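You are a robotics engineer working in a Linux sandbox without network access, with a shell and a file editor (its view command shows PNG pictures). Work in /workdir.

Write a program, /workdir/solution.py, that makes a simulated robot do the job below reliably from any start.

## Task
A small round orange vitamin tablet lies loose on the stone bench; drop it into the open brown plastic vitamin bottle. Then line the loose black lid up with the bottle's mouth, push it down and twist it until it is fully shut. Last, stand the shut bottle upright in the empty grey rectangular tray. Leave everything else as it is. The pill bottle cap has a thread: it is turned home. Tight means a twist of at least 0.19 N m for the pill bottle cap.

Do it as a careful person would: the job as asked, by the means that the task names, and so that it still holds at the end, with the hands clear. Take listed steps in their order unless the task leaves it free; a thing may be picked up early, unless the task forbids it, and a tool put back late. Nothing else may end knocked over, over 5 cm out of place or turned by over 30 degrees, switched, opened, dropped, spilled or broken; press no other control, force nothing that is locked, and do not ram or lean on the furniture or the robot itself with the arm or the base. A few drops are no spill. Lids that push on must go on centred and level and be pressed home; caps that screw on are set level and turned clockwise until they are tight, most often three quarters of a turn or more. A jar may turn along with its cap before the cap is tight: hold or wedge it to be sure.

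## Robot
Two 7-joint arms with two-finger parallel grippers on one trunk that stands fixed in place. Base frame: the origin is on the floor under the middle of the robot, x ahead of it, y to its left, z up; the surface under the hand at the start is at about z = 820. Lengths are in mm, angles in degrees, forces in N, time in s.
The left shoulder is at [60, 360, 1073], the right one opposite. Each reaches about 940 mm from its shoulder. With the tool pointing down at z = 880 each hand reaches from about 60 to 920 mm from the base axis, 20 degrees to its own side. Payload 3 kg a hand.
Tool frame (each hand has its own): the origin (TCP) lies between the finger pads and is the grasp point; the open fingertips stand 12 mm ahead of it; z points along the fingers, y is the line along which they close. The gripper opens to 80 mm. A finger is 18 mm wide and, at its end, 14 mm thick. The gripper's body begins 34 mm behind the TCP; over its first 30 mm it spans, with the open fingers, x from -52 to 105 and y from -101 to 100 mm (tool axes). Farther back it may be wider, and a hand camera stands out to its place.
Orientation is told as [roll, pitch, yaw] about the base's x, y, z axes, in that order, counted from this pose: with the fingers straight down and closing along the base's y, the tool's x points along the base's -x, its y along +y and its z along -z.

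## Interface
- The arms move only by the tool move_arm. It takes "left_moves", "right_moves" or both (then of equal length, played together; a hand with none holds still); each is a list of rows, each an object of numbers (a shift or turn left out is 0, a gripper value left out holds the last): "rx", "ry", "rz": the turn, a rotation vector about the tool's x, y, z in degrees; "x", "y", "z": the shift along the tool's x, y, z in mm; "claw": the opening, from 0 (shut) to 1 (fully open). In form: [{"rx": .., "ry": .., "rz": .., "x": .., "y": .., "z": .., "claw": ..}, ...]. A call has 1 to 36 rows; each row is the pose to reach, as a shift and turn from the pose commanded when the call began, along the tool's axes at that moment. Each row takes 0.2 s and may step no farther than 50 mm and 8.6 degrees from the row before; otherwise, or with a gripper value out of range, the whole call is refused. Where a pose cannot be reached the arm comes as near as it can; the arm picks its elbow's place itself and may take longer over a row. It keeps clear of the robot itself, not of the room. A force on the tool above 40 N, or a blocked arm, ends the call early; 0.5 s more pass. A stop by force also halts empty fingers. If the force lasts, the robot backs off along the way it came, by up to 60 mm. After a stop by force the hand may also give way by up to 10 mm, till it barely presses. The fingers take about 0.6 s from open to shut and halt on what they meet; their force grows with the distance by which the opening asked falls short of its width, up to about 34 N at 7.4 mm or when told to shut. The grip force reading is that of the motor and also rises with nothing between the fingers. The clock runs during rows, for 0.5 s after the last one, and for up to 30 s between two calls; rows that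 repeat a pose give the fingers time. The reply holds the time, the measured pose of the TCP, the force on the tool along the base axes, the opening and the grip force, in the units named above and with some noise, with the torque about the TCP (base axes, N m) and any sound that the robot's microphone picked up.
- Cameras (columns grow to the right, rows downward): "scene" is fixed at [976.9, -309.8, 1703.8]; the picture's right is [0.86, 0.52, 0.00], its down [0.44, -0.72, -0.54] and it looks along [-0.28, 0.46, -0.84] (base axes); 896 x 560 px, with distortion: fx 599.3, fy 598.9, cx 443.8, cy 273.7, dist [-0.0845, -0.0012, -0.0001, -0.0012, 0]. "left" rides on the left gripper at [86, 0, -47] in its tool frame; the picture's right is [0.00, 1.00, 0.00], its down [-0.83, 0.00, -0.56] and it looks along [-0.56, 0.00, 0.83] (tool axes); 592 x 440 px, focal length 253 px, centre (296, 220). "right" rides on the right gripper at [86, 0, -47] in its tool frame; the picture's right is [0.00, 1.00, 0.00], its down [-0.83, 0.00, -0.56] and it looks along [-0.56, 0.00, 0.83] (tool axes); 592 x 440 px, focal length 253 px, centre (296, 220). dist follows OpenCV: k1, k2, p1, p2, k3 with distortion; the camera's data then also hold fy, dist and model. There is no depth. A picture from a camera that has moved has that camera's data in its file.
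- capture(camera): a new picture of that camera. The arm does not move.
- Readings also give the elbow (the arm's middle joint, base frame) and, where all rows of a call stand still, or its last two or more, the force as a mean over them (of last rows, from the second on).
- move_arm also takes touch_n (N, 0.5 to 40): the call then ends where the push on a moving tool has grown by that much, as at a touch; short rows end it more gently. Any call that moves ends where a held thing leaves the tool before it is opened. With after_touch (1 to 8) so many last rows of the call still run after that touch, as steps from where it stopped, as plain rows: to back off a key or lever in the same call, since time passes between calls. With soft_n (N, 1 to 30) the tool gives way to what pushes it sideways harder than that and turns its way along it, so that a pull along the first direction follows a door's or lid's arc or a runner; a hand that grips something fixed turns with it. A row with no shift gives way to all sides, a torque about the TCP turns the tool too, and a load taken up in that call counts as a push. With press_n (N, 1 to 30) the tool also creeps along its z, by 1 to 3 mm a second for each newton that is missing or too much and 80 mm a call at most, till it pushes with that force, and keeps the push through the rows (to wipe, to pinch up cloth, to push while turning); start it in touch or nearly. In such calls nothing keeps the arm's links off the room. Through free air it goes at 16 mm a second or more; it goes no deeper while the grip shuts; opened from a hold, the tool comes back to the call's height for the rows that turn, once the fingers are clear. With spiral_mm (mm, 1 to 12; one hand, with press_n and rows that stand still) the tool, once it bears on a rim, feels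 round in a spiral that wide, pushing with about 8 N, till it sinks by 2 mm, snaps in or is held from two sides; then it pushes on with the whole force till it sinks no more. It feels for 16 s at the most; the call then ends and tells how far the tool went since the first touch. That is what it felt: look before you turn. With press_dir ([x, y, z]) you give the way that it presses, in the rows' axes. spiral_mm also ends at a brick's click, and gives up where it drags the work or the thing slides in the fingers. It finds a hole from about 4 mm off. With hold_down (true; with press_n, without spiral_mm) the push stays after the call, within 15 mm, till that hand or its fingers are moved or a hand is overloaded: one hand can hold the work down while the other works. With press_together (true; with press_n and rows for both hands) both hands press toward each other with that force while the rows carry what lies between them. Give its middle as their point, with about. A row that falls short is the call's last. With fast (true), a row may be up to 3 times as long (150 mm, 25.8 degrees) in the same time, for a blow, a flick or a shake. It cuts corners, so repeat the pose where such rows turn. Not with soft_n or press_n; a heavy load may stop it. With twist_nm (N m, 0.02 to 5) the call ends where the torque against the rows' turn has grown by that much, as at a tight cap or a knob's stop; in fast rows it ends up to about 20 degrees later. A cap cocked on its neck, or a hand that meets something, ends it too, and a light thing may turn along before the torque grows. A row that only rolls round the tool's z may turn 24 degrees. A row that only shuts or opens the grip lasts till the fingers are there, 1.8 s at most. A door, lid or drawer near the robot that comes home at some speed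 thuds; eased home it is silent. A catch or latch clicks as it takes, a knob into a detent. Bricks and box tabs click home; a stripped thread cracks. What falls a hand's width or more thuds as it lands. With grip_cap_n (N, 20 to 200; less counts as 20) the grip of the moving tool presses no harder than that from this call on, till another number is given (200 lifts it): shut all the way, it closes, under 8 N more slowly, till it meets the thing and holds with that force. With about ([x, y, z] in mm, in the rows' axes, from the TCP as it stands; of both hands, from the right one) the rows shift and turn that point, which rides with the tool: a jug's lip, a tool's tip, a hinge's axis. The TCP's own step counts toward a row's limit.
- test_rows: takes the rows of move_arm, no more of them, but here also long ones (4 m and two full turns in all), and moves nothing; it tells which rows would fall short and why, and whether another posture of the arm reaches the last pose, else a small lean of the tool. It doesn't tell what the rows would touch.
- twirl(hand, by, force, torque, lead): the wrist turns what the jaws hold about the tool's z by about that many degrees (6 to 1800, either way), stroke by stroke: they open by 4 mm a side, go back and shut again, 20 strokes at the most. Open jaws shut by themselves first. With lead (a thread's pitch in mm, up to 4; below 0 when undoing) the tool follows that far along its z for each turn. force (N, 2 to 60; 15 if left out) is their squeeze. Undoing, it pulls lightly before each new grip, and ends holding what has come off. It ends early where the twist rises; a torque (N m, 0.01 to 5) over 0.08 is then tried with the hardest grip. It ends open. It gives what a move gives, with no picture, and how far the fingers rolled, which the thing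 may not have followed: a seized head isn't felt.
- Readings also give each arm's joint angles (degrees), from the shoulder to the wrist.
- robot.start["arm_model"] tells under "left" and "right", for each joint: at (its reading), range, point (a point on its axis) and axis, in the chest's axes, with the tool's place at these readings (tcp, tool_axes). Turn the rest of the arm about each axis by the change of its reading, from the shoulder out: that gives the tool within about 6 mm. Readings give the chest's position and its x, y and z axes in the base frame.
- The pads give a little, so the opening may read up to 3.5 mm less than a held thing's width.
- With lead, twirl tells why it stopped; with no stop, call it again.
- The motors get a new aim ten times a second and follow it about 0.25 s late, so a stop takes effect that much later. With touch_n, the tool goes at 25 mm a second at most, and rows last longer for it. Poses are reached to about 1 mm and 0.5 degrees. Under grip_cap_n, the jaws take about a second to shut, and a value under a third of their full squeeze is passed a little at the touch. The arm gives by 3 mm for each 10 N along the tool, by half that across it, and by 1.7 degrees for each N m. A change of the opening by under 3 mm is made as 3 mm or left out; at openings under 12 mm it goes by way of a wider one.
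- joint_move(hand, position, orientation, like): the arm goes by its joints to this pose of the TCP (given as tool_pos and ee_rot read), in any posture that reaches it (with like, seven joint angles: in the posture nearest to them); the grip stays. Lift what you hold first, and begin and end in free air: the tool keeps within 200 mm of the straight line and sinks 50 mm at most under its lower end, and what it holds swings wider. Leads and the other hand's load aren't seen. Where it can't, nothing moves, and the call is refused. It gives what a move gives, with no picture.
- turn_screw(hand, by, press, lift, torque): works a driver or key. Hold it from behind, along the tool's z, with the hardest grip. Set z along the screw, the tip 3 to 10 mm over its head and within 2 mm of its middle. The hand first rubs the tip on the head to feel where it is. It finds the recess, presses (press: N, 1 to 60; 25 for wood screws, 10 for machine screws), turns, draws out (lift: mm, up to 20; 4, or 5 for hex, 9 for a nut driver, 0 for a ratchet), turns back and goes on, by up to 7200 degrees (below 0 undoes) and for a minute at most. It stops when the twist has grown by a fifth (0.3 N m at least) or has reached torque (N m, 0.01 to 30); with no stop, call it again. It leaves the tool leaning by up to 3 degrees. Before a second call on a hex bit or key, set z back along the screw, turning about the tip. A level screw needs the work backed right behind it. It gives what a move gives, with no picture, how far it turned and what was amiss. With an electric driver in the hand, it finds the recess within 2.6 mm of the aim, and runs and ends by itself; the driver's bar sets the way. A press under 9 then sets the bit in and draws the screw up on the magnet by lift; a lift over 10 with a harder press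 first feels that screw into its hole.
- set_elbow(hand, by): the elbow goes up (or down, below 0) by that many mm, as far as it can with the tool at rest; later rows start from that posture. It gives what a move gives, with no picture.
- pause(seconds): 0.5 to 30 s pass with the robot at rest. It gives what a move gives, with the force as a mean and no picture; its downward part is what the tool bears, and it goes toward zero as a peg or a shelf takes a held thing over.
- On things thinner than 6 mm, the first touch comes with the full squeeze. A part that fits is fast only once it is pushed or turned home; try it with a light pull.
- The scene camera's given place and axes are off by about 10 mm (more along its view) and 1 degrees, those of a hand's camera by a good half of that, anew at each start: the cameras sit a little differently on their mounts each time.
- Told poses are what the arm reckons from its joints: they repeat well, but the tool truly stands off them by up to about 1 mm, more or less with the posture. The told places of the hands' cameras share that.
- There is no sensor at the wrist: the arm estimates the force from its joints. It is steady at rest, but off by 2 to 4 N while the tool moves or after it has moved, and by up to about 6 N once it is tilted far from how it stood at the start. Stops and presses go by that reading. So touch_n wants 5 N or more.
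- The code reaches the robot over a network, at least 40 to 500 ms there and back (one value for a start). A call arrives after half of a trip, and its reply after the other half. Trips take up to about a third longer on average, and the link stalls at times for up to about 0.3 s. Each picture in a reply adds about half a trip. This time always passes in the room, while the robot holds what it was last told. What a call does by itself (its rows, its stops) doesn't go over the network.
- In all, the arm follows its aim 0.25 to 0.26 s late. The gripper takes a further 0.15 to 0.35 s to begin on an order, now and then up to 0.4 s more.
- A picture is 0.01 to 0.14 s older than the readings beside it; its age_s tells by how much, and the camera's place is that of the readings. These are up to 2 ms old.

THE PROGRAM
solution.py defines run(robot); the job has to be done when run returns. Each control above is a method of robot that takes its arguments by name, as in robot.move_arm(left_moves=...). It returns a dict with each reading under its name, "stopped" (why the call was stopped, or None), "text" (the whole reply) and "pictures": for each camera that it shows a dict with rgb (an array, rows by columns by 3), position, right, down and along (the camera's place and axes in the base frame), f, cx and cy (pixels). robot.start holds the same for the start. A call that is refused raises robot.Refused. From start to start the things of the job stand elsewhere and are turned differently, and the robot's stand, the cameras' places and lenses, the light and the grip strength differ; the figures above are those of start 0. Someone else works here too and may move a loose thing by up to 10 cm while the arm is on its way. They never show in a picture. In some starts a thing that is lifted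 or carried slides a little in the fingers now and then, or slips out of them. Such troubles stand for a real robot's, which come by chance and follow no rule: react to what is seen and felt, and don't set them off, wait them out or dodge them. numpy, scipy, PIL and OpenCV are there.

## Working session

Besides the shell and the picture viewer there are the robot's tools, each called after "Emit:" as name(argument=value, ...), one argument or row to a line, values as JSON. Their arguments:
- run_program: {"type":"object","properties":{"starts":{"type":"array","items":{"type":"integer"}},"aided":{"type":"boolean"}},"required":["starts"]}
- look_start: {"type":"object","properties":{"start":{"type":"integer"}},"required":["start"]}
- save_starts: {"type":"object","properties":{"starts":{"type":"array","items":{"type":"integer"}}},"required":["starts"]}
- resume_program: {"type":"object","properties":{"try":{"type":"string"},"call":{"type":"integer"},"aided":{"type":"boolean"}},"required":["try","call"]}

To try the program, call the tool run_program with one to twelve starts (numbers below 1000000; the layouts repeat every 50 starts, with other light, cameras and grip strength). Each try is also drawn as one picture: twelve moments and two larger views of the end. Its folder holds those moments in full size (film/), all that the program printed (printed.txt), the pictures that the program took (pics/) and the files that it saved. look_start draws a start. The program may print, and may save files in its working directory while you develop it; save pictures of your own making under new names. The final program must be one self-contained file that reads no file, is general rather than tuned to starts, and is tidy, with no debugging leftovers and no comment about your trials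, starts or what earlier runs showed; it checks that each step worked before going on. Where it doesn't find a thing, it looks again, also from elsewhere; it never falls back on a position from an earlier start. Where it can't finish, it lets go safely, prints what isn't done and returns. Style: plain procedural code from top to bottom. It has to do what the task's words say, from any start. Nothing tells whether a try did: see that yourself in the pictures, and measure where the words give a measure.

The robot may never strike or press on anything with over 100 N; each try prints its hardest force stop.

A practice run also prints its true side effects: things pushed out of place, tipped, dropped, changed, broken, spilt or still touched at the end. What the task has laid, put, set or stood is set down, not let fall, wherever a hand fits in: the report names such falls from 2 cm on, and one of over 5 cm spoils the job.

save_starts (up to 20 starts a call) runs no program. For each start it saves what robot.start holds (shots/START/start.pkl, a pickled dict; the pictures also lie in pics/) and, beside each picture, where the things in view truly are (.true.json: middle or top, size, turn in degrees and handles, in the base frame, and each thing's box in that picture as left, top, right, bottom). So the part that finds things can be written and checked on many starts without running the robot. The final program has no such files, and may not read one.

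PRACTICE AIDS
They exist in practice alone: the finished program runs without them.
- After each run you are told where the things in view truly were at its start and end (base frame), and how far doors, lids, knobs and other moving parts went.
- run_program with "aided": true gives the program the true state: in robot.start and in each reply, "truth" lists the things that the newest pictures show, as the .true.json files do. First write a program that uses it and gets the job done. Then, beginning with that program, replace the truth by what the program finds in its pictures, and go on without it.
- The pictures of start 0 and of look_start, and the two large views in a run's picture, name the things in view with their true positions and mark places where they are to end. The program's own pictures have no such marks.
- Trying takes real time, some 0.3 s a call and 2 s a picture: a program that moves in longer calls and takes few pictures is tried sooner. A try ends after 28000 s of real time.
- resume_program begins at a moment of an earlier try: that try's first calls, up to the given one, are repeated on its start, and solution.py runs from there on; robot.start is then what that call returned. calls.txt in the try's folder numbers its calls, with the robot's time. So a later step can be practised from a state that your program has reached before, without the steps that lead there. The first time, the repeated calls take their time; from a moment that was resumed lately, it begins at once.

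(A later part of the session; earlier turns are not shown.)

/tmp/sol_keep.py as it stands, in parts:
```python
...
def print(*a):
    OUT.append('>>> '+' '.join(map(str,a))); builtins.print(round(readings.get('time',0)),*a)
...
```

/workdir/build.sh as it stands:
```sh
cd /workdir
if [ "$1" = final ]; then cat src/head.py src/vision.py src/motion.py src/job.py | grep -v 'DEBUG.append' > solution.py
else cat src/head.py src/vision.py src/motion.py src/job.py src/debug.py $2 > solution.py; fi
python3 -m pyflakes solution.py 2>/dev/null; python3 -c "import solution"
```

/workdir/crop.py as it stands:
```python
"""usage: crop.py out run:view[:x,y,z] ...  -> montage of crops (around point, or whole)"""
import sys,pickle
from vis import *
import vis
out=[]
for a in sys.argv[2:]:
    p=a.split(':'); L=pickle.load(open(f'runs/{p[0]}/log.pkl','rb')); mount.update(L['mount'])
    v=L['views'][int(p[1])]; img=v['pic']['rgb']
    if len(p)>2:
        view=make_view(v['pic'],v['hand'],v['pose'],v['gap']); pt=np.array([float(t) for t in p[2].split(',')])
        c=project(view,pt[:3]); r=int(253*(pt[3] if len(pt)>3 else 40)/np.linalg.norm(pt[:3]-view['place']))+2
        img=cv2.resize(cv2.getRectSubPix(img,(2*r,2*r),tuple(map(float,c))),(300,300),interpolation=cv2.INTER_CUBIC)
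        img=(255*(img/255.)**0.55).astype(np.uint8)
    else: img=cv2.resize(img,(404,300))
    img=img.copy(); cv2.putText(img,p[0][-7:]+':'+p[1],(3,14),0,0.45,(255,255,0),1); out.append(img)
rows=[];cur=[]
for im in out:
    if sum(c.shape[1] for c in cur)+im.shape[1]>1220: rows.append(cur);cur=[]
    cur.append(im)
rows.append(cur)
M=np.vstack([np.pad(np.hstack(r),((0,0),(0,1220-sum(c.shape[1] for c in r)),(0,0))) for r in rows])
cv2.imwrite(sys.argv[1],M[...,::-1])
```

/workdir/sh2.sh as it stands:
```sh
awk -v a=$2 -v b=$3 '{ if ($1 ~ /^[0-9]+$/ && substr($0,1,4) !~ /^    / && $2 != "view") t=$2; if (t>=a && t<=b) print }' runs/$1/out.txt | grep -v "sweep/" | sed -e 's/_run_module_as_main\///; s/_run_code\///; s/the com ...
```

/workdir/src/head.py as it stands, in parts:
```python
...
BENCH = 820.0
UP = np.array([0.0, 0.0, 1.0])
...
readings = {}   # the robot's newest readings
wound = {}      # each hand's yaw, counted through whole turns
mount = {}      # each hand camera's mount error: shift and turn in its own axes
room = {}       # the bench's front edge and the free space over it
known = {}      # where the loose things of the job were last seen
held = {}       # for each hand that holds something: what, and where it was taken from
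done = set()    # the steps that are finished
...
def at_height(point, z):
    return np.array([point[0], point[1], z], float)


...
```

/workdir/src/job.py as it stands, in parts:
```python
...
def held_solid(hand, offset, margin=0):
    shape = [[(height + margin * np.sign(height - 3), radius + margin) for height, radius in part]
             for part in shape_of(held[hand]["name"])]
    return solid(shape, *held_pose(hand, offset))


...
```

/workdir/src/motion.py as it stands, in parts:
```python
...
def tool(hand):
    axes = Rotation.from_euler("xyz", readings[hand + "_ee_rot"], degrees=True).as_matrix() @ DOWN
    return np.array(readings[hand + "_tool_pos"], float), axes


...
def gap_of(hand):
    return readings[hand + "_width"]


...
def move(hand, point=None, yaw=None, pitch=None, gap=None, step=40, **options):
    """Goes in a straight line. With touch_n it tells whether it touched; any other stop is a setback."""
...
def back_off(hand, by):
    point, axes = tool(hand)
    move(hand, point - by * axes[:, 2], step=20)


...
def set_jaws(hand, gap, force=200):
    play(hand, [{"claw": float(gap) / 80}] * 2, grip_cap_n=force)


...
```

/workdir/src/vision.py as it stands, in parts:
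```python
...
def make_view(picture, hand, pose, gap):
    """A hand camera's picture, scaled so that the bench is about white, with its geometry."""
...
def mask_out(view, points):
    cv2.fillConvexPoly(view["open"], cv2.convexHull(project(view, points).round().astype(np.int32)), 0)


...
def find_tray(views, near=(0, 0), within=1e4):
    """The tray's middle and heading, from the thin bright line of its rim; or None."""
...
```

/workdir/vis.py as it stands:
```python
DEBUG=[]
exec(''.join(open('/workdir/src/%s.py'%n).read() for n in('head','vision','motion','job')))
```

View /workdir/runs/020_start61/film.png

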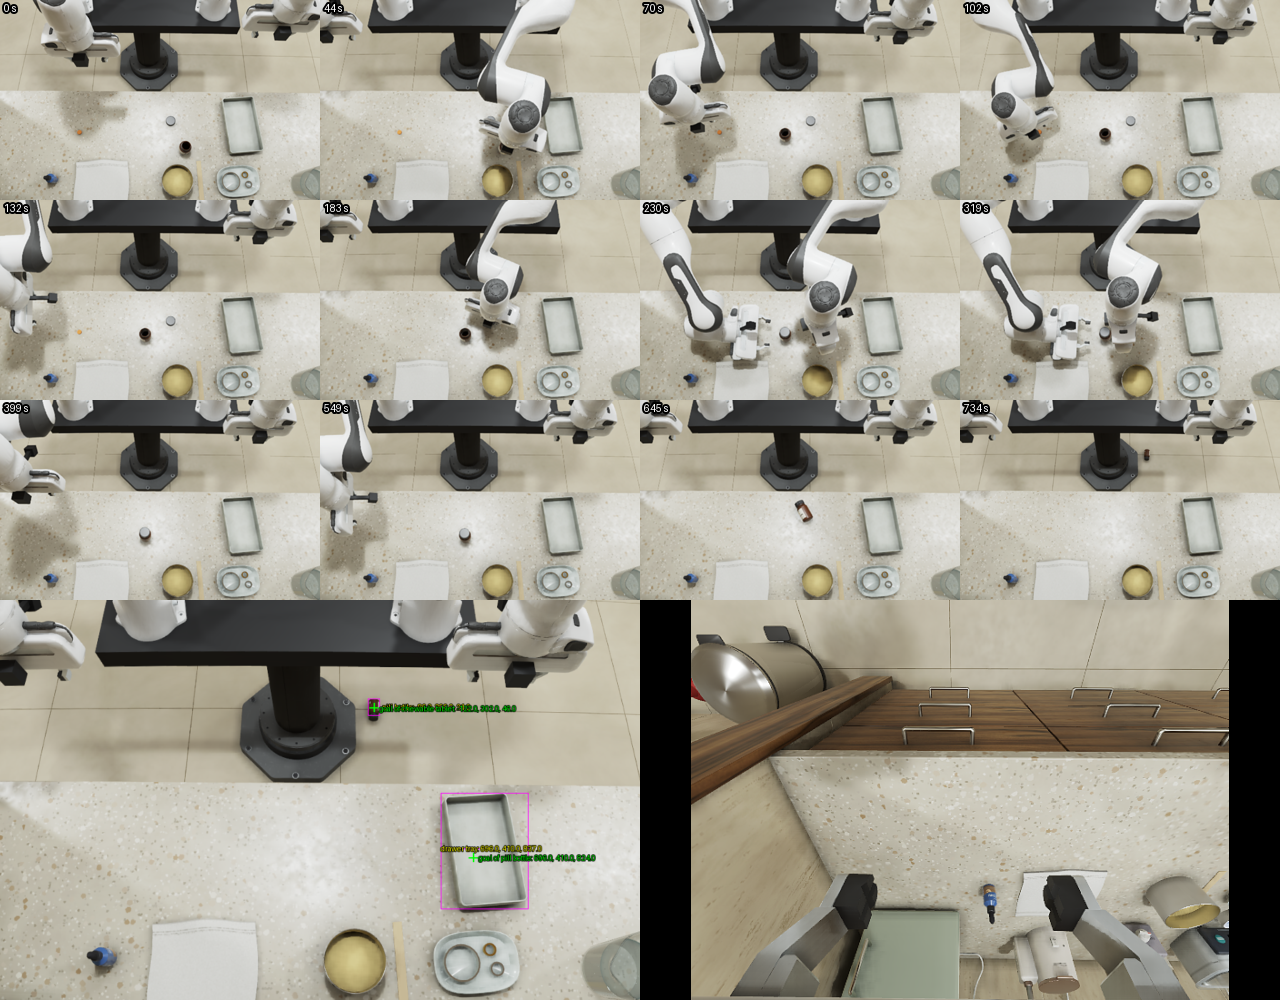

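```bash
cd /workdir && sh sh2.sh 020_start61 325 356 200 | head -40; echo ...;  sh sh2.sh 020_start61 560 582 200 | head -30; echo ...; sh sh2.sh 020_start61 625 740 200 | grep -v " view [0-9]* \(left\|right\)$" | head -90
```

```text
194  325.7 tighten_cap/withdraw r [741.6, -34.7, 1010.4] [-65.  -0.] w67.2 g0.0 q[ -7  59  62  61 -49  84 109] 
195  329.1 home_in/park/travel r [479.7, -379.9, 1120.1] [ 0. -0.] w79.9 g0.0 q[-101   63  122  132  -49   93   40] 
196  336.7 pick/home_in/travel l [741.6, 32.5, 1000.3] [-10.   0.] w63.6 g0.0 q[ 16  44  15  64 -11  73  20] 
197  337.8 pick/home_in/travel l [741.7, 34.5, 994.4] [-11.   0.] w63.6 g0.0 q[ 16  44  15  65 -11  72  19] 
198 view 40 left
            bottle [741.8  33. ] 0.68 0.21 1
            bottle [741.8  33. ] 0.68 0.21 1
            bottle [741.8  33. ] 0.68 0.21 1
        find bottle in 1 -> [741.8  33. ]
199  339.7 pick/home_in/travel l [741.5, 31.7, 938.2] [-10.  -0.] w63.6 g0.1 q[ 17  47  14  68 -11  66  21] 
200 view 41 left
            bottle [742.   33.1] 0.75 0.24 1
            bottle [742.   33.1] 0.75 0.24 1
            bottle [742.   33.1] 0.75 0.24 1
        find bottle in 1 -> [742.   33.1]
201  343.6 stand_in_tray/pick/close_on l [742.2, 33.0, 878.8] [-10.   0.] w63.6 g0.1 q[ 17  51  13  70 -12  60  21] 
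202  345.8 close_on/grasp/set_jaws l [742.2, 33.0, 879.0] [-10.   0.] w42.0 g20.6 q[ 17  51  13  70 -12  60  21] 
203  347.6 stand_in_tray/carry l [741.8, 33.6, 938.1] [-10.  -0.] w42.0 g20.7 q[ 17  47  14  68 -11  66  20] 
204  351.9 stand_in_tray/carry l [696.1, 410.2, 937.5] [-10.   0.] w41.5 g20.1 q[-14  24  10 106  -5  50 -12] 
205 view 42 left
        find tray in 1 -> None
>>> Setback: the tray is not where it was
206  354.2 free_hands/carry l [696.3, 409.7, 937.5] [-10.   0.] w41.5 g20.0 q[-14  24  10 106  -5  50 -12] 
...
317  564.0 home_in/park/travel r [479.8, -380.0, 1120.0] [ 0. -0.] w79.9 g0.2 q[  1 -24  -3 136  -1  68  -2] 
318  567.5 pick/home_in/travel l [745.5, 32.6, 1001.0] [-10.   0.] w64.1 g0.1 q[19 45 11 63 -8 73 19] 
319  568.6 pick/home_in/travel l [745.3, 31.8, 993.2] [-11.  -0.] w64.1 g0.0 q[19 46 11 63 -8 73 18] 
320 view 79 left
            bottle [746.2  32.1] 0.7 0.22 1
            bottle [746.2  32.1] 0.7 0.22 1
            bottle [746.2  32.1] 0.7 0.22 1
        find bottle in 1 -> [746.2  32.1]
321  570.5 pick/home_in/travel l [746.5, 32.1, 940.8] [-11.   0.] w64.1 g0.1 q[19 48 10 66 -9 66 19] 
322 view 80 left
            bottle [746.5  32.1] 0.76 0.26 1
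            bottle [746.5  32.1] 0.77 0.26 1
            bottle [746.5  32.1] 0.76 0.26 1
        find bottle in 1 -> [746.5  32.1]
323  574.6 stand_in_tray/pick/close_on l [746.8, 32.1, 877.8] [-11.   0.] w64.1 g0.0 q[19 52 10 69 -9 60 19] 
324  576.8 close_on/grasp/set_jaws l [746.8, 32.0, 878.1] [-11.   0.] w41.0 g21.1 q[19 52 10 69 -9 60 19] 
325  578.4 stand_in_tray/carry l [747.0, 31.5, 935.4] [-11.  -0.] w13.0 g0.0 q[19 48 10 66 -8 67 19] ['stopped in row 5 (left hand): the held thing left the tool; 
>>> Setback: the bottle slipped out of the fingers
326  580.0 free_hands/withdraw/back_off l [747.1, 31.3, 980.5] [-11.  -0.] w0.0 g16.0 q[19 46 10 63 -8 72 18] 
327  581.3 free_hands/withdraw l [747.1, 31.5, 1041.1] [-11.  -0.] w0.0 g15.6 q[20 46 10 55 -8 80 18] 
...
351  626.4 pick/home_in/travel l [747.6, 34.5, 998.8] [-10.  -0.] w63.8 g0.0 q[19 45 10 62 -8 73 18] 
352  627.5 pick/home_in/travel l [747.0, 32.0, 995.3] [-10.  -0.] w63.8 g0.1 q[19 46 10 61 -8 74 18] 
            bottle [747.2  32.3] 0.72 0.21 1
            bottle [747.2  32.3] 0.72 0.21 1
            bottle [747.2  32.3] 0.72 0.21 1
        find bottle in 1 -> [747.2  32.3]
354  629.4 pick/home_in/travel l [747.9, 32.4, 939.4] [-10.   0.] w63.8 g0.0 q[19 48 10 66 -8 66 18] 
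            bottle [747.4  32.3] 0.77 0.26 1
            bottle [747.4  32.3] 0.76 0.26 1
            bottle [747.4  32.3] 0.77 0.26 1
        find bottle in 1 -> [747.4  32.3]
356  633.4 stand_in_tray/pick/close_on l [747.8, 31.8, 877.9] [-11.   0.] w63.8 g0.1 q[19 52  9 68 -8 60 19] 
357  635.4 close_on/grasp/set_jaws l [747.8, 31.8, 878.1] [-11.   0.] w41.0 g20.9 q[19 52  9 68 -8 60 19] 
358  637.2 stand_in_tray/carry l [747.8, 32.0, 936.7] [-10.  -0.] w41.0 g20.9 q[20 48 10 66 -8 66 18] 
359  639.2 stand_in_tray/carry l [728.0, 175.4, 937.6] [-11.   0.] w0.0 g16.1 q[ 8 33  8 92 -6 55  8] ['stopped in row 7 (left hand): the held thing left the tool; 
>>> Setback: the bottle slipped out of the fingers
360  640.7 free_hands/withdraw/back_off l [727.7, 175.2, 982.9] [-10.   0.] w0.0 g15.8 q[ 8 30  9 90 -5 60  8] 
361  642.1 free_hands/withdraw l [727.4, 174.9, 1042.1] [-10.   0.] w0.0 g16.5 q[ 8 27  9 85 -4 68  7] 
362  645.0 free_hands/park/travel l [479.9, 380.9, 1119.9] [-0.  0.] w79.7 g0.1 q[ -3 -24   0 136   0  68  -3] 
        find tray in 10 -> [694.  410.    4.5]
            bottle [641.7 100.9 206.2] 0.59 0.39 7
            bottle [640.8 103.4 211.2] 0.43 0.39 7
        find bottle in 10 -> [641.7 100.9 206.2]
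384  688.2 pick/home_in/travel r [632.2, 97.7, 1000.5] [26.  0.] w64.1 g0.2 q[29 38 13 75 -8 68 17] 
385  689.5 pick/home_in/travel r [632.7, 95.7, 932.2] [26.  0.] w64.1 g0.0 q[30 42 12 78 -9 61 17] 
            bottle [642.  102.4 207.8] 0.72 0.38 1
            bottle [642.8 103.3 386.5] 0.38 0.37 1
            bottle [642.  102.4 207.7] 0.73 0.38 1
            bottle [642.8 103.1 386. ] 0.4 0.37 1
        find bottle in 1 -> [642.  102.4 207.7]
387  694.1 pick/home_in/travel r [633.1, 97.7, 877.6] [26.  0.] w64.1 g0.1 q[ 30  46  12  79 -10  56  18] 
            bottle [642.1 102.4 208.1] 0.77 0.29 1
            bottle [640.6 104.6 213.1] 0.39 0.29 1
        find bottle in 1 -> [642.1 102.4 208.1]
389  697.8 tip_up/pick/close_on r [630.9, 96.3, 878.2] [26.  4.] w64.1 g0.1 q[ 30  43  11  85 -11  49  18] 
390  700.1 tip_up/pick/close_on r [632.8, 98.3, 841.7] [26.  4.] w64.1 g0.1 q[ 30  47  10  84 -12  46  19] 
391  702.2 close_on/grasp/set_jaws r [632.9, 98.3, 841.4] [26.  4.] w43.0 g20.8 q[ 31  47  10  83 -12  46  19] 
392  703.9 stand_in_tray/tip_up r [633.3, 97.9, 887.9] [26.  4.] w43.0 g21.7 q[ 30  43  11  84 -11  51  19] 
393  707.2 stand_in_tray/tip_up r [626.2, 107.1, 888.4] [-60.  -0.] w43.0 g20.8 q[42 44 -4 80  3 56 98] 
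394  710.4 stand_in_tray/tip_up r [627.3, 107.2, 887.7] [-61. -81.] w43.0 g20.9 q[ 4 64 32 73 55 74 54] 
395  711.7 tip_up/set_down/carry r [626.7, 107.5, 881.3] [-61. -81.] w43.0 g20.8 q[ 4 64 31 73 54 74 54] 
396  713.8 tip_up/set_down/carry r [626.7, 107.1, 873.9] [-61. -81.] w43.0 g21.0 q[ 4 65 31 72 54 74 53] ["stopped in row 7 (right hand): the force on the tool changed by as much as was asked; 
397  715.3 tip_up/set_down/set_jaws r [626.7, 107.1, 873.8] [-61. -81.] w64.1 g0.1 q[ 4 65 31 72 54 74 53] 
398  717.0 set_down/withdraw/back_off r [660.4, 47.4, 884.2] [-61. -81.] w64.1 g0.0 q[ 0 66 29 68 52 80 55] 
399  718.4 tip_up/set_down/withdraw r [660.3, 46.7, 944.4] [-61. -81.] w64.1 g0.0 q[-2 59 31 72 54 81 58] 
400  722.1 tip_up/set_down/withdraw r [660.4, 47.2, 1009.9] [-36.  -0.] w64.1 g0.2 q[29 36  7 76 -4 68 72] 
401  725.5 home_in/park/travel r [480.0, -380.4, 1120.4] [0. 0.] w79.9 g0.1 q[  7 -25  -9 136  -4  68   1] ['heard: thud, thud, thud, thud']
402  728.4 pick/home_in/travel l [628.1, 104.7, 1000.1] [-10.   0.] w63.6 g0.1 q[ 12  17  13 107  -5  56  17] 
403  729.5 pick/home_in/travel l [628.1, 104.8, 993.5] [-10.   0.] w63.6 g0.1 q[ 12  18  13 108  -5  56  18] 
        find bottle in 1 -> None
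>>> Setback: the bottle is not where it was
405  731.3 free_hands/park/travel l [628.3, 105.0, 1000.7] [-10.   0.] w63.6 g0.0 q[ 12  17  13 107  -5  56  17] 
406  734.0 free_hands/park/travel l [478.3, 380.1, 1119.1] [ 0. -0.] w79.7 g0.2 q[ -2 -24  -1 137   0  68  -2] 
>>> Not done: in tray
```

```bash
cd /workdir && tail -22 runs/020_start61/calls.txt | cut -c1-200; ls runs/020_start61/film; grep -n "^39[4-9] \|^40[0-1] " runs/020_start61/out.txt | cut -c1-220
```

```text
386 689.5 s move_arm
387 689.8 s capture
388 694.1 s move_arm
389 694.4 s capture
390 697.8 s move_arm
391 700.1 s move_arm
392 702.2 s move_arm
393 703.9 s move_arm
394 707.2 s move_arm
395 710.4 s move_arm
396 711.7 s move_arm
397 713.8 s move_arm
398 715.3 s move_arm
399 717.0 s move_arm
400 718.4 s move_arm
401 722.1 s move_arm
402 725.5 s move_arm
403 728.4 s move_arm
404 729.5 s move_arm
405 729.7 s capture
406 731.3 s move_arm
407 734.0 s move_arm
00_0s.png
01_44s.png
02_70s.png
03_102s.png
04_132s.png
05_183s.png
06_230s.png
07_319s.png
08_399s.png
09_549s.png
10_645s.png
11_734s.png
588:394  710.4 _run_code/stand_in_tray/tip_up r [627.3, 107.2, 887.7] [-61. -81.] F[-1.7, 0.5, -3.4] w43.0 g20.9 q[ 4 64 32 73 55 74 54] 
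589:395  711.7 tip_up/set_down/carry r [626.7, 107.5, 881.3] [-61. -81.] F[-1.6, 0.7, -3.4] w43.0 g20.8 q[ 4 64 31 73 54 74 54] 
590:396  713.8 tip_up/set_down/carry r [626.7, 107.1, 873.9] [-61. -81.] F[-1.3, 1.3, -1.8] w43.0 g21.0 q[ 4 65 31 72 54 74 53] ["stopped in row 7 (right hand): the force on the tool changed by as much as was asked; the 
591:397  715.3 tip_up/set_down/set_jaws r [626.7, 107.1, 873.8] [-61. -81.] F[-1.1, 1.5, -2.5] w64.1 g0.1 q[ 4 65 31 72 54 74 53] 
592:398  717.0 set_down/withdraw/back_off r [660.4, 47.4, 884.2] [-61. -81.] F[-1.7, 3.5, -3.9] w64.1 g0.0 q[ 0 66 29 68 52 80 55] 
593:399  718.4 tip_up/set_down/withdraw r [660.3, 46.7, 944.4] [-61. -81.] F[-3.0, 2.9, -2.8] w64.1 g0.0 q[-2 59 31 72 54 81 58] 
594:400  722.1 tip_up/set_down/withdraw r [660.4, 47.2, 1009.9] [-36.  -0.] F[0.1, 0.1, -1.0] w64.1 g0.2 q[29 36  7 76 -4 68 72] 
595:401  725.5 home_in/park/travel r [480.0, -380.4, 1120.4] [0. 0.] F[0.0, -0.1, 0.3] w79.9 g0.1 q[  7 -25  -9 136  -4  68   1] ['heard: thud, thud, thud, thud']
```

```bash
cd /workdir && python3 - <<'E'
import pickle
L=pickle.load(open('runs/020_start61/log.pkl','rb'))
for i,v in enumerate(L['views']):
    if i>100 or i==42: print(i,v['hand'],v['pose'][0],v['tag'],v['known'])
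print(L['room']['front'])
E
python3 crop.py v/a.png 020_start61:42 020_start61:103 020_start61:104 020_start61:105
```

```text
42 left [696.1 410.2 937.5] ['run', 'stand_in_tray', 'look_at', 'look'] {'tray': array([694. , 410. ,   4.5])}
101 right [ 699.9 -230.7 1030.3] ['run', 'run', 'sweep', 'look'] {'tray': array([694. , 410. ,   4.5])}
102 right [ 640.1 -100.2 1099.7] ['run', 'run', 'sweep', 'look'] {'tray': array([694. , 410. ,   4.5])}
103 right [632.7  95.7 932.2] ['pick', 'home_in', 'look_at', 'look'] {'tray': array([694. , 410. ,   4.5]), 'bottle': array([641.67267903, 100.87567585, 206.18078778])}
104 right [633.1  97.7 877.6] ['pick', 'home_in', 'look_at', 'look'] {'tray': array([694. , 410. ,   4.5]), 'bottle': array([641.99118547, 102.36614454, 207.73514413])}
105 left [628.1 104.8 993.5] ['pick', 'home_in', 'look_at', 'look'] {'tray': array([694. , 410. ,   4.5]), 'bottle': array([628.02288279, 104.82750082])}
568.0
```

View /workdir/v/a.png

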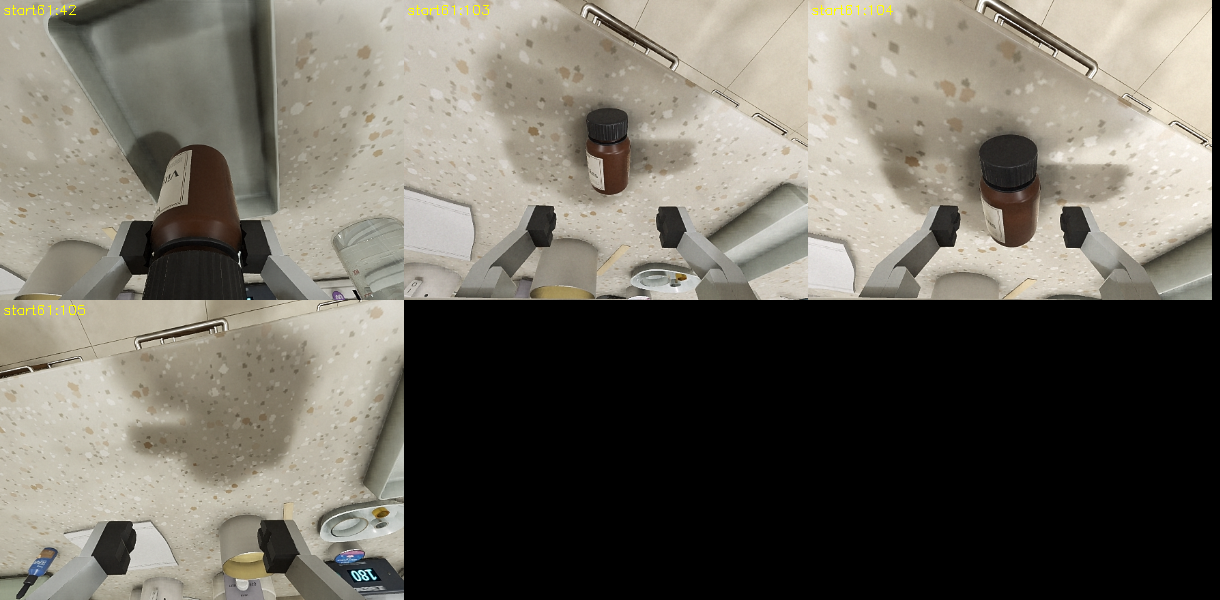

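```bash
cd /workdir && cat > /tmp/x.py <<'E'
def run(r):
    global robot
    robot=r; readings.update(r.start); wound.update(left=0.,right=-61.)
    mount.update(left=np.zeros(6),right=np.zeros(6))
    def snap(tag):
        q=robot.capture(camera='right'); s=robot.capture(camera='scene')
        cv2.imwrite(f'x_{tag}.png',np.hstack([cv2.resize(q['pictures']['right']['rgb'],(753,560)),s['pictures']['scene']['rgb']])[...,::-1])
        builtins.print(tag,readings['time'],[t for t in s.get('truth',[]) if 'bottle' in str(t.get('name'))])
    snap('a')
    set_jaws('right',64); snap('b')
    back_off('right',70); snap('c')
    move('right',tool('right')[0]+60*UP); snap('d')
    move('right',at_height(tool('right')[0],1010),-36,0); snap('e')
E
sh build.sh dev /tmp/x.py
```

```text
(no output)
```

Emit:
resume_program(
  try="020_start61",
  call=397,
  aided=true,
)

```text
start 61: the program ran to its end; ended at 726 s after 14 calls; force stops 0; side effects: pills tipped; pills was dropped, not set down; picture: runs/021_start61/film.png
truly, at the start (base frame, mm): chewable tablet middle [729.0, -232.0, 823.0], turned 97.0 degrees; pill bottle middle [790.0, 182.0, 860.0], turned 24.0 degrees; unit2 drawer3 in tray top [696.0, 410.0, 824.0], turned 94.0 degrees; drawer tray middle [696.0, 410.0, 837.0], turned 94.0 degrees; pill bottle cap middle [680.0, 130.0, 828.0], turned 90.0 degrees
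truly, at the end (base frame, mm): pill bottle middle [139.0, 159.0, 68.0], turned -57.0 degrees; unit2 drawer3 in tray top [696.0, 410.0, 824.0], turned 94.0 degrees; wax pot middle [910.0, 150.0, 856.0], turned -90.0 degrees; hand care drawer middle [749.0, 90.0, 664.0], slid to 0.0 (shut 0.0, open 390.0); drawer tray middle [696.0, 410.0, 837.0], turned 94.0 degrees; wax spatula middle [910.0, 240.0, 821.0], turned 93.0 degrees; face cloth middle [938.0, -128.0, 823.0], its own corners [[1044.0, -224.0, 823.0], [1036.0, -27.0, 823.0], [837.0, -34.0, 823.0], [846.0, -232.0, 823.0]], 100% lying open; bangle middle [912.0, 352.0, 831.0], turned 90.0 degrees; wax heat dial middle [1067.0, 130.0, 860.0], turned to 0.0 degrees (shut 0.0, open 160.0)
truly, parts that move: cosmetics fridge door turns from 0 (shut) to 110 (open) degrees: 0 at the start, 0 to 0 on the way, 0 at the end; face care drawer slides from 0 (shut) to 390 (open) mm: 0 at the start, 0 to 0 on the way, 0 at the end; ultrasonic start button slides from 0 (shut) to 3 (open) mm: -0 at the start, -0 to -0 on the way, -0 at the end; hand care drawer slides from 0 (shut) to 390 (open) mm: 0 at the start, 0 to 0 on the way, 0 at the end; wax heat dial turns from 0 (shut) to 160 (open) degrees: 0 at the start, 0 to 0 on the way, 0 at the end; steamer switch turns from -10 (shut) to 10 (open) degrees: -10 at the start, -10 to -10 on the way, -10 at the end; wax warmer lid turns from 0 (shut) to 105 (open) degrees: -0 at the start, -0 to -0 on the way, -0 at the end; mask drawer slides from 0 (shut) to 390 (open) mm: 0 at the start, 0 to 0 on the way, 0 at the end
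a 713.8 [{'name': 'pill bottle', 'centre': [629.0, 105.0, 862.0], 'size': [44.0, 44.0, 80.0], 'yaw': -48.0, 'tilt': 9, 'foot_top_z': [819.0, 905.0]}, {'name': 'pill bottle cap', 'centre': [625.0, 109.0, 897.0], 'size': [37.0, 37.0, 16.0], 'yaw': -158.0, 'tilt': 9, 'foot_top_z': [885.0, 909.0]}]
b 716.1 [{'name': 'pill bottle', 'centre': [620.0, 100.0, 862.0], 'size': [44.0, 44.0, 80.0], 'yaw': -50.0, 'tilt': 9, 'foot_top_z': [819.0, 905.0]}, {'name': 'pill bottle cap', 'centre': [616.0, 103.0, 897.0], 'size': [37.0, 37.0, 16.0], 'yaw': -159.0, 'tilt': 9, 'foot_top_z': [885.0, 909.0]}]
c 718.6 [{'name': 'pill bottle', 'centre': [652.0, 40.0, 873.0], 'size': [44.0, 44.0, 80.0], 'yaw': -46.0, 'tilt': 9, 'foot_top_z': [829.0, 916.0]}, {'name': 'pill bottle cap', 'centre': [648.0, 44.0, 908.0], 'size': [37.0, 37.0, 16.0], 'yaw': -155.0, 'tilt': 9, 'foot_top_z': [896.0, 919.0]}, {'name': 'serum bottle dropper', 'centre': [910.0, -310.0, 893.0], 'size': [20.0, 19.0, 38.0], 'yaw': -100.0, 'tilt': 0, 'foot_top_z': [874.0, 912.0]}, {'name': 'serum bottle', 'centre': [910.0, -310.0, 852.0], 'size': [32.0, 32.0, 63.0], 'yaw': -100.0, 'tilt': 0, 'foot_top_z': [820.0, 883.0]}]
d 720.6 [{'name': 'pill bottle', 'centre': [653.0, 40.0, 932.0], 'size': [44.0, 44.0, 80.0], 'yaw': -46.0, 'tilt': 8, 'foot_top_z': [890.0, 975.0]}, {'name': 'pill bottle cap', 'centre': [649.0, 44.0, 968.0], 'size': [37.0, 37.0, 16.0], 'yaw': -155.0, 'tilt': 8, 'foot_top_z': [956.0, 979.0]}, {'name': 'serum bottle dropper', 'centre': [910.0, -310.0, 893.0], 'size': [20.0, 19.0, 38.0], 'yaw': -100.0, 'tilt': 0, 'foot_top_z': [874.0, 912.0]}, {'name': 'serum bottle', 'centre': [910.0, -310.0, 852.0], 'size': [32.0, 32.0, 63.0], 'yaw': -100.0, 'tilt': 0, 'foot_top_z': [820.0, 883.0]}]
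725 ['heard: thud, thud']
e 725.1 [{'name': 'pill bottle', 'centre': [136.0, 163.0, 67.0], 'size': [44.0, 44.0, 80.0], 'yaw': -57.0, 'tilt': 90, 'foot_top_z': [36.0, 98.0]}]
```

```bash
cd /workdir && python3 -c "
import cv2,numpy as np
ims=[cv2.imread(f'runs/021_start61/x_{t}.png')[:, :753] for t in 'abcd']
cv2.imwrite('v/a.png',cv2.resize(np.vstack([np.hstack(ims[:2]),np.hstack(ims[2:])]),None,fx=.8,fy=.8))"; cat runs/021_start61/calls.txt | tail -15
```

```text
397 713.8 s move_arm
398 714.0 s capture
399 714.4 s capture
400 716.1 s move_arm
401 716.3 s capture
402 716.6 s capture
403 718.6 s move_arm
404 718.8 s capture
405 719.1 s capture
406 720.6 s move_arm
407 720.8 s capture
408 721.2 s capture
409 725.1 s move_arm
410 725.3 s capture
411 725.7 s capture
```

View /workdir/v/a.png

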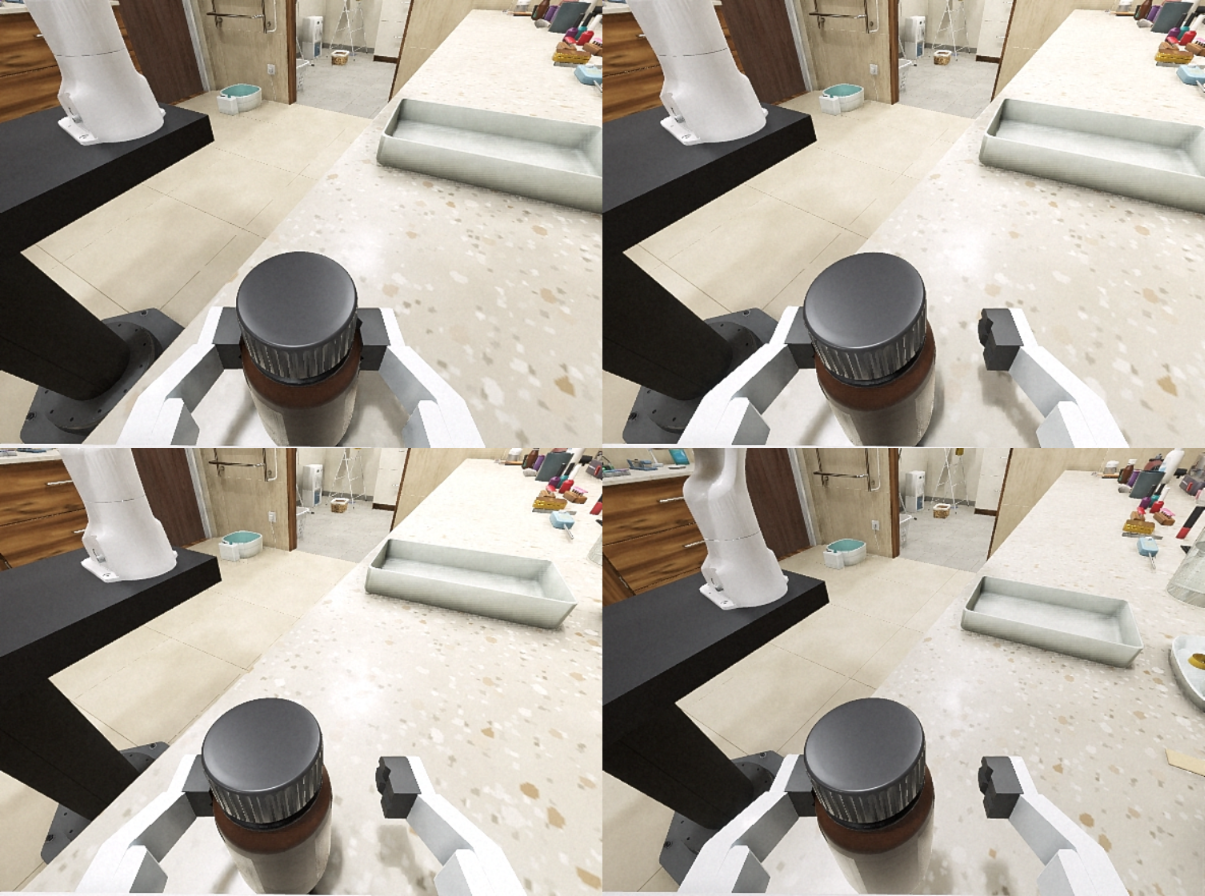

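```bash
cd /workdir && cat > /tmp/x.py <<'E'
def run(r):
    global robot
    robot=r; readings.update(r.start); wound.update(left=0.,right=-61.)
    mount.update(left=np.zeros(6),right=np.zeros(6))
    def snap(tag):
        q=robot.capture(camera='right')
        cv2.imwrite(f'x_{tag}.png',q['pictures']['right']['rgb'][...,::-1])
        builtins.print(tag,tool('right')[0],gap_of('right'),readings['right_wrist_force'],[(t['centre'],t['yaw'],t['tilt']) for t in q.get('truth',[]) if 'pill bottle'==str(t.get('name'))])
    snap('a')
    set_jaws('right',48); snap('48')
    set_jaws('right',64); snap('64')
    set_jaws('right',80); snap('80')
    for i in range(4):
        move('right',tool('right')[0]-2*UP,step=2); snap(f'down{i}')
    back_off('right',10); snap('back')
    back_off('right',10); snap('back2')
E
sh build.sh dev /tmp/x.py
```

```text
(no output)
```

Emit:
resume_program(
  try="020_start61",
  call=397,
  aided=true,
)

```text
start 61: the program ran to its end; ended at 729 s after 19 calls; force stops 0; side effects: none; picture: runs/022_start61/film.png
truly, at the start (base frame, mm): chewable tablet middle [729.0, -232.0, 823.0], turned 97.0 degrees; pill bottle middle [790.0, 182.0, 860.0], turned 24.0 degrees; unit2 drawer3 in tray top [696.0, 410.0, 824.0], turned 94.0 degrees; drawer tray middle [696.0, 410.0, 837.0], turned 94.0 degrees; pill bottle cap middle [680.0, 130.0, 828.0], turned 90.0 degrees
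truly, at the end (base frame, mm): pill bottle middle [618.0, 92.0, 860.0], turned -50.0 degrees; unit2 drawer3 in tray top [696.0, 410.0, 824.0], turned 94.0 degrees; pill bottle cap middle [618.0, 92.0, 895.0], turned -159.0 degrees; hand care drawer middle [749.0, 90.0, 664.0], slid to 0.0 (shut 0.0, open 390.0); wax pot middle [910.0, 150.0, 856.0], turned -90.0 degrees; wax spatula middle [910.0, 240.0, 821.0], turned 93.0 degrees; drawer tray middle [696.0, 410.0, 837.0], turned 94.0 degrees; face cloth middle [938.0, -128.0, 823.0], its own corners [[1044.0, -224.0, 823.0], [1036.0, -27.0, 823.0], [837.0, -34.0, 823.0], [846.0, -232.0, 823.0]], 100% lying open; bangle middle [912.0, 352.0, 831.0], turned 90.0 degrees; trinket dish middle [910.0, 380.0, 829.0], turned 94.0 degrees; ring middle [888.0, 409.0, 828.0], turned 90.0 degrees; foot care drawer middle [749.0, 90.0, 452.0], slid to 0.0 (shut 0.0, open 390.0); wax heat dial middle [1067.0, 130.0, 860.0], turned to 0.0 degrees (shut 0.0, open 160.0); ring middle [923.0, 419.0, 828.0], turned 90.0 degrees
truly, parts that move: hand care drawer slides from 0 (shut) to 390 (open) mm: 0 at the start, 0 to 0 on the way, 0 at the end; foot care drawer slides from 0 (shut) to 390 (open) mm: 0 at the start, 0 to 0 on the way, 0 at the end; wax heat dial turns from 0 (shut) to 160 (open) degrees: 0 at the start, 0 to 0 on the way, 0 at the end
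a [627.  107.1 873.8] 43.0 [-1.3, 1.3, -1.8] [([629.0, 105.0, 862.0], -48.0, 9)]
48 [627.  107.1 873.9] 48.0 [-1.6, 1.4, -2.0] [([626.0, 104.0, 862.0], -47.0, 9)]
64 [627.  107.  873.8] 64.1 [-1.3, 1.4, -2.4] [([620.0, 100.0, 862.0], -48.0, 9)]
80 [627.  107.  873.8] 79.9 [-1.4, 1.3, -2.5] [([613.0, 96.0, 862.0], -49.0, 9)]
down0 [627.2 106.9 873.7] 79.9 [-1.5, 0.3, 2.2] [([613.0, 96.0, 862.0], -49.0, 8)]
down1 [626.7 107.6 869.7] 79.9 [-1.6, 0.8, -2.4] [([617.0, 91.0, 860.0], -49.0, 2)]
down2 [626.6 107.7 867.5] 79.9 [-2.6, 1.2, -1.9] [([618.0, 92.0, 860.0], -50.0, 0)]
down3 [626.7 107.5 865.8] 79.9 [-1.7, 2.2, -2.5] [([618.0, 92.0, 860.0], -50.0, 0)]
back [631.1  98.8 866.9] 79.9 [-1.6, 1.0, -3.1] [([618.0, 92.0, 860.0], -50.0, 0)]
back2 [636.2  90.1 868.7] 79.9 [-1.6, 0.7, -2.9] [([618.0, 92.0, 860.0], -50.0, 0)]
```

```bash
cd /workdir && cat > /tmp/x.py <<'E'
def run(r):
    global robot
    robot=r; readings.update(r.start); wound.update(left=0.,right=-61.)
    mount.update(left=np.zeros(6),right=np.zeros(6))
    def B():
        q=robot.capture(camera='right')
        t=[t for t in q.get('truth',[]) if 'pill bottle'==str(t.get('name'))][0]
        return np.array(t['centre'][:2]),t['yaw'],t['tilt']
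    H='right'
    set_jaws(H,54); move(H,tool(H)[0]-6*UP,step=2); set_jaws(H,70)
    def series(n,yaw0,dy,z,pitch,force):
        stuck=0
        for i in range(n):
            b,y,t=B()
            move(H,at_height(b,BENCH+z),yaw0+dy*i,pitch,step=10)
            set_jaws(H,0,force); w=gap_of(H)
            move(H,tool(H)[0]+4*UP,step=4); move(H,tool(H)[0]-4*UP,step=2)
            set_jaws(H,56)
            b1,y1,t1=B(); d=(b1-tool(H)[0][:2])@tool(H)[1][:2,1]
            if abs(d)>3.5:
                move(H,tool(H)[0]-5*UP,step=2.5); f=readings['right_wrist_force']; set_jaws(H,72); b2,y2,t2=B()
                builtins.print('STUCK',z,pitch,force,'rel yaw',round(yaw0+dy*i-y1),'w',w,'d',round(d,1),'after dip',round((b2-b1)@tool(H)[1][:2,1],1),t2,f); stuck+=1
            set_jaws(H,70)
        builtins.print('series',z,pitch,force,stuck,'of',n,'w',w)
    series(16,-75,2,52,-81,20)
    series(16,-75,2,47,-75,200)
    back_off(H,60); move(H,tool(H)[0]+90*UP); b=B()[0]; move(H,at_height(b,1000),-30,0); 
    series(16,-30,2,58,0,20)
E
sh build.sh dev /tmp/x.py
```

```text
(no output)
```

Emit:
resume_program(
  try="020_start61",
  call=397,
  aided=true,
)

```text
start 61: the program ran to its end; ended at 1201 s after 394 calls; force stops 0; side effects: none; picture: runs/023_start61/film.png
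truly, at the start (base frame, mm): chewable tablet middle [729.0, -232.0, 823.0], turned 97.0 degrees; pill bottle middle [790.0, 182.0, 860.0], turned 24.0 degrees; unit2 drawer3 in tray top [696.0, 410.0, 824.0], turned 94.0 degrees; drawer tray middle [696.0, 410.0, 837.0], turned 94.0 degrees; pill bottle cap middle [680.0, 130.0, 828.0], turned 90.0 degrees
truly, at the end (base frame, mm): pill bottle middle [613.0, 91.0, 860.0], turned -50.0 degrees; unit2 drawer3 in tray top [696.0, 410.0, 824.0], turned 94.0 degrees; pill bottle cap middle [613.0, 91.0, 895.0], turned -160.0 degrees; hand care drawer middle [749.0, 90.0, 664.0], slid to 0.0 (shut 0.0, open 390.0); wax pot middle [910.0, 150.0, 856.0], turned -90.0 degrees; drawer tray middle [696.0, 410.0, 837.0], turned 94.0 degrees; wax spatula middle [910.0, 240.0, 821.0], turned 93.0 degrees; face cloth middle [938.0, -128.0, 823.0], its own corners [[1044.0, -224.0, 823.0], [1036.0, -27.0, 823.0], [837.0, -34.0, 823.0], [846.0, -232.0, 823.0]], 100% lying open; bangle middle [912.0, 352.0, 831.0], turned 90.0 degrees; trinket dish middle [910.0, 380.0, 829.0], turned 94.0 degrees; ring middle [888.0, 409.0, 828.0], turned 90.0 degrees; foot care drawer middle [749.0, 90.0, 452.0], slid to 0.0 (shut 0.0, open 390.0)
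truly, parts that move: hand care drawer slides from 0 (shut) to 390 (open) mm: 0 at the start, 0 to 0 on the way, 0 at the end; foot care drawer slides from 0 (shut) to 390 (open) mm: 0 at the start, 0 to 0 on the way, 0 at the end; wax heat dial turns from 0 (shut) to 160 (open) degrees: 0 at the start, 0 to 0 on the way, 0 at the end
series 52 -81 20 0 of 16 w 41.8
STUCK 47 -75 200 rel yaw 4 w 42.2 d -6.4 after dip 0.7 0 [-2.4, 0.3, -1.7]
series 47 -75 200 1 of 16 w 42.0
series 58 0 20 0 of 16 w 41.8
```

```bash
cd /workdir && cat ed.py && ls runs | tail -4 && sh sh2.sh 020_start65 0 700 150 | grep -n "Setback\|>>>" | head -20
```

```text
def sub(s,old,new):
    assert s.count(old)==1,(old,s.count(old)); return s.replace(old,new)
def between(s,a,b,new):
    i=s.index(a); j=s.index(b,i) if b else len(s); return s[:i]+new+s[j:]
class F:
    def __init__(s,n): s.p=f'/workdir/src/{n}.py'; s.t=open(s.p).read()
    def sub(s,a,b): s.t=sub(s.t,a,b); return s
    def between(s,a,b,c): s.t=between(s.t,a,b,c); return s
    def save(s): open(s.p,'w').write(s.t)
020_start69
021_start61
022_start61
023_start61
210:>>> Setback: the tray is not where it was
255:>>> Setback: the tray is not where it was
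297:>>> Setback: the bottle slipped out of the fingers
396:>>> Setback: the tray is not where it was
454:>>> The shut bottle stands in the tray with the tablet in it.
```

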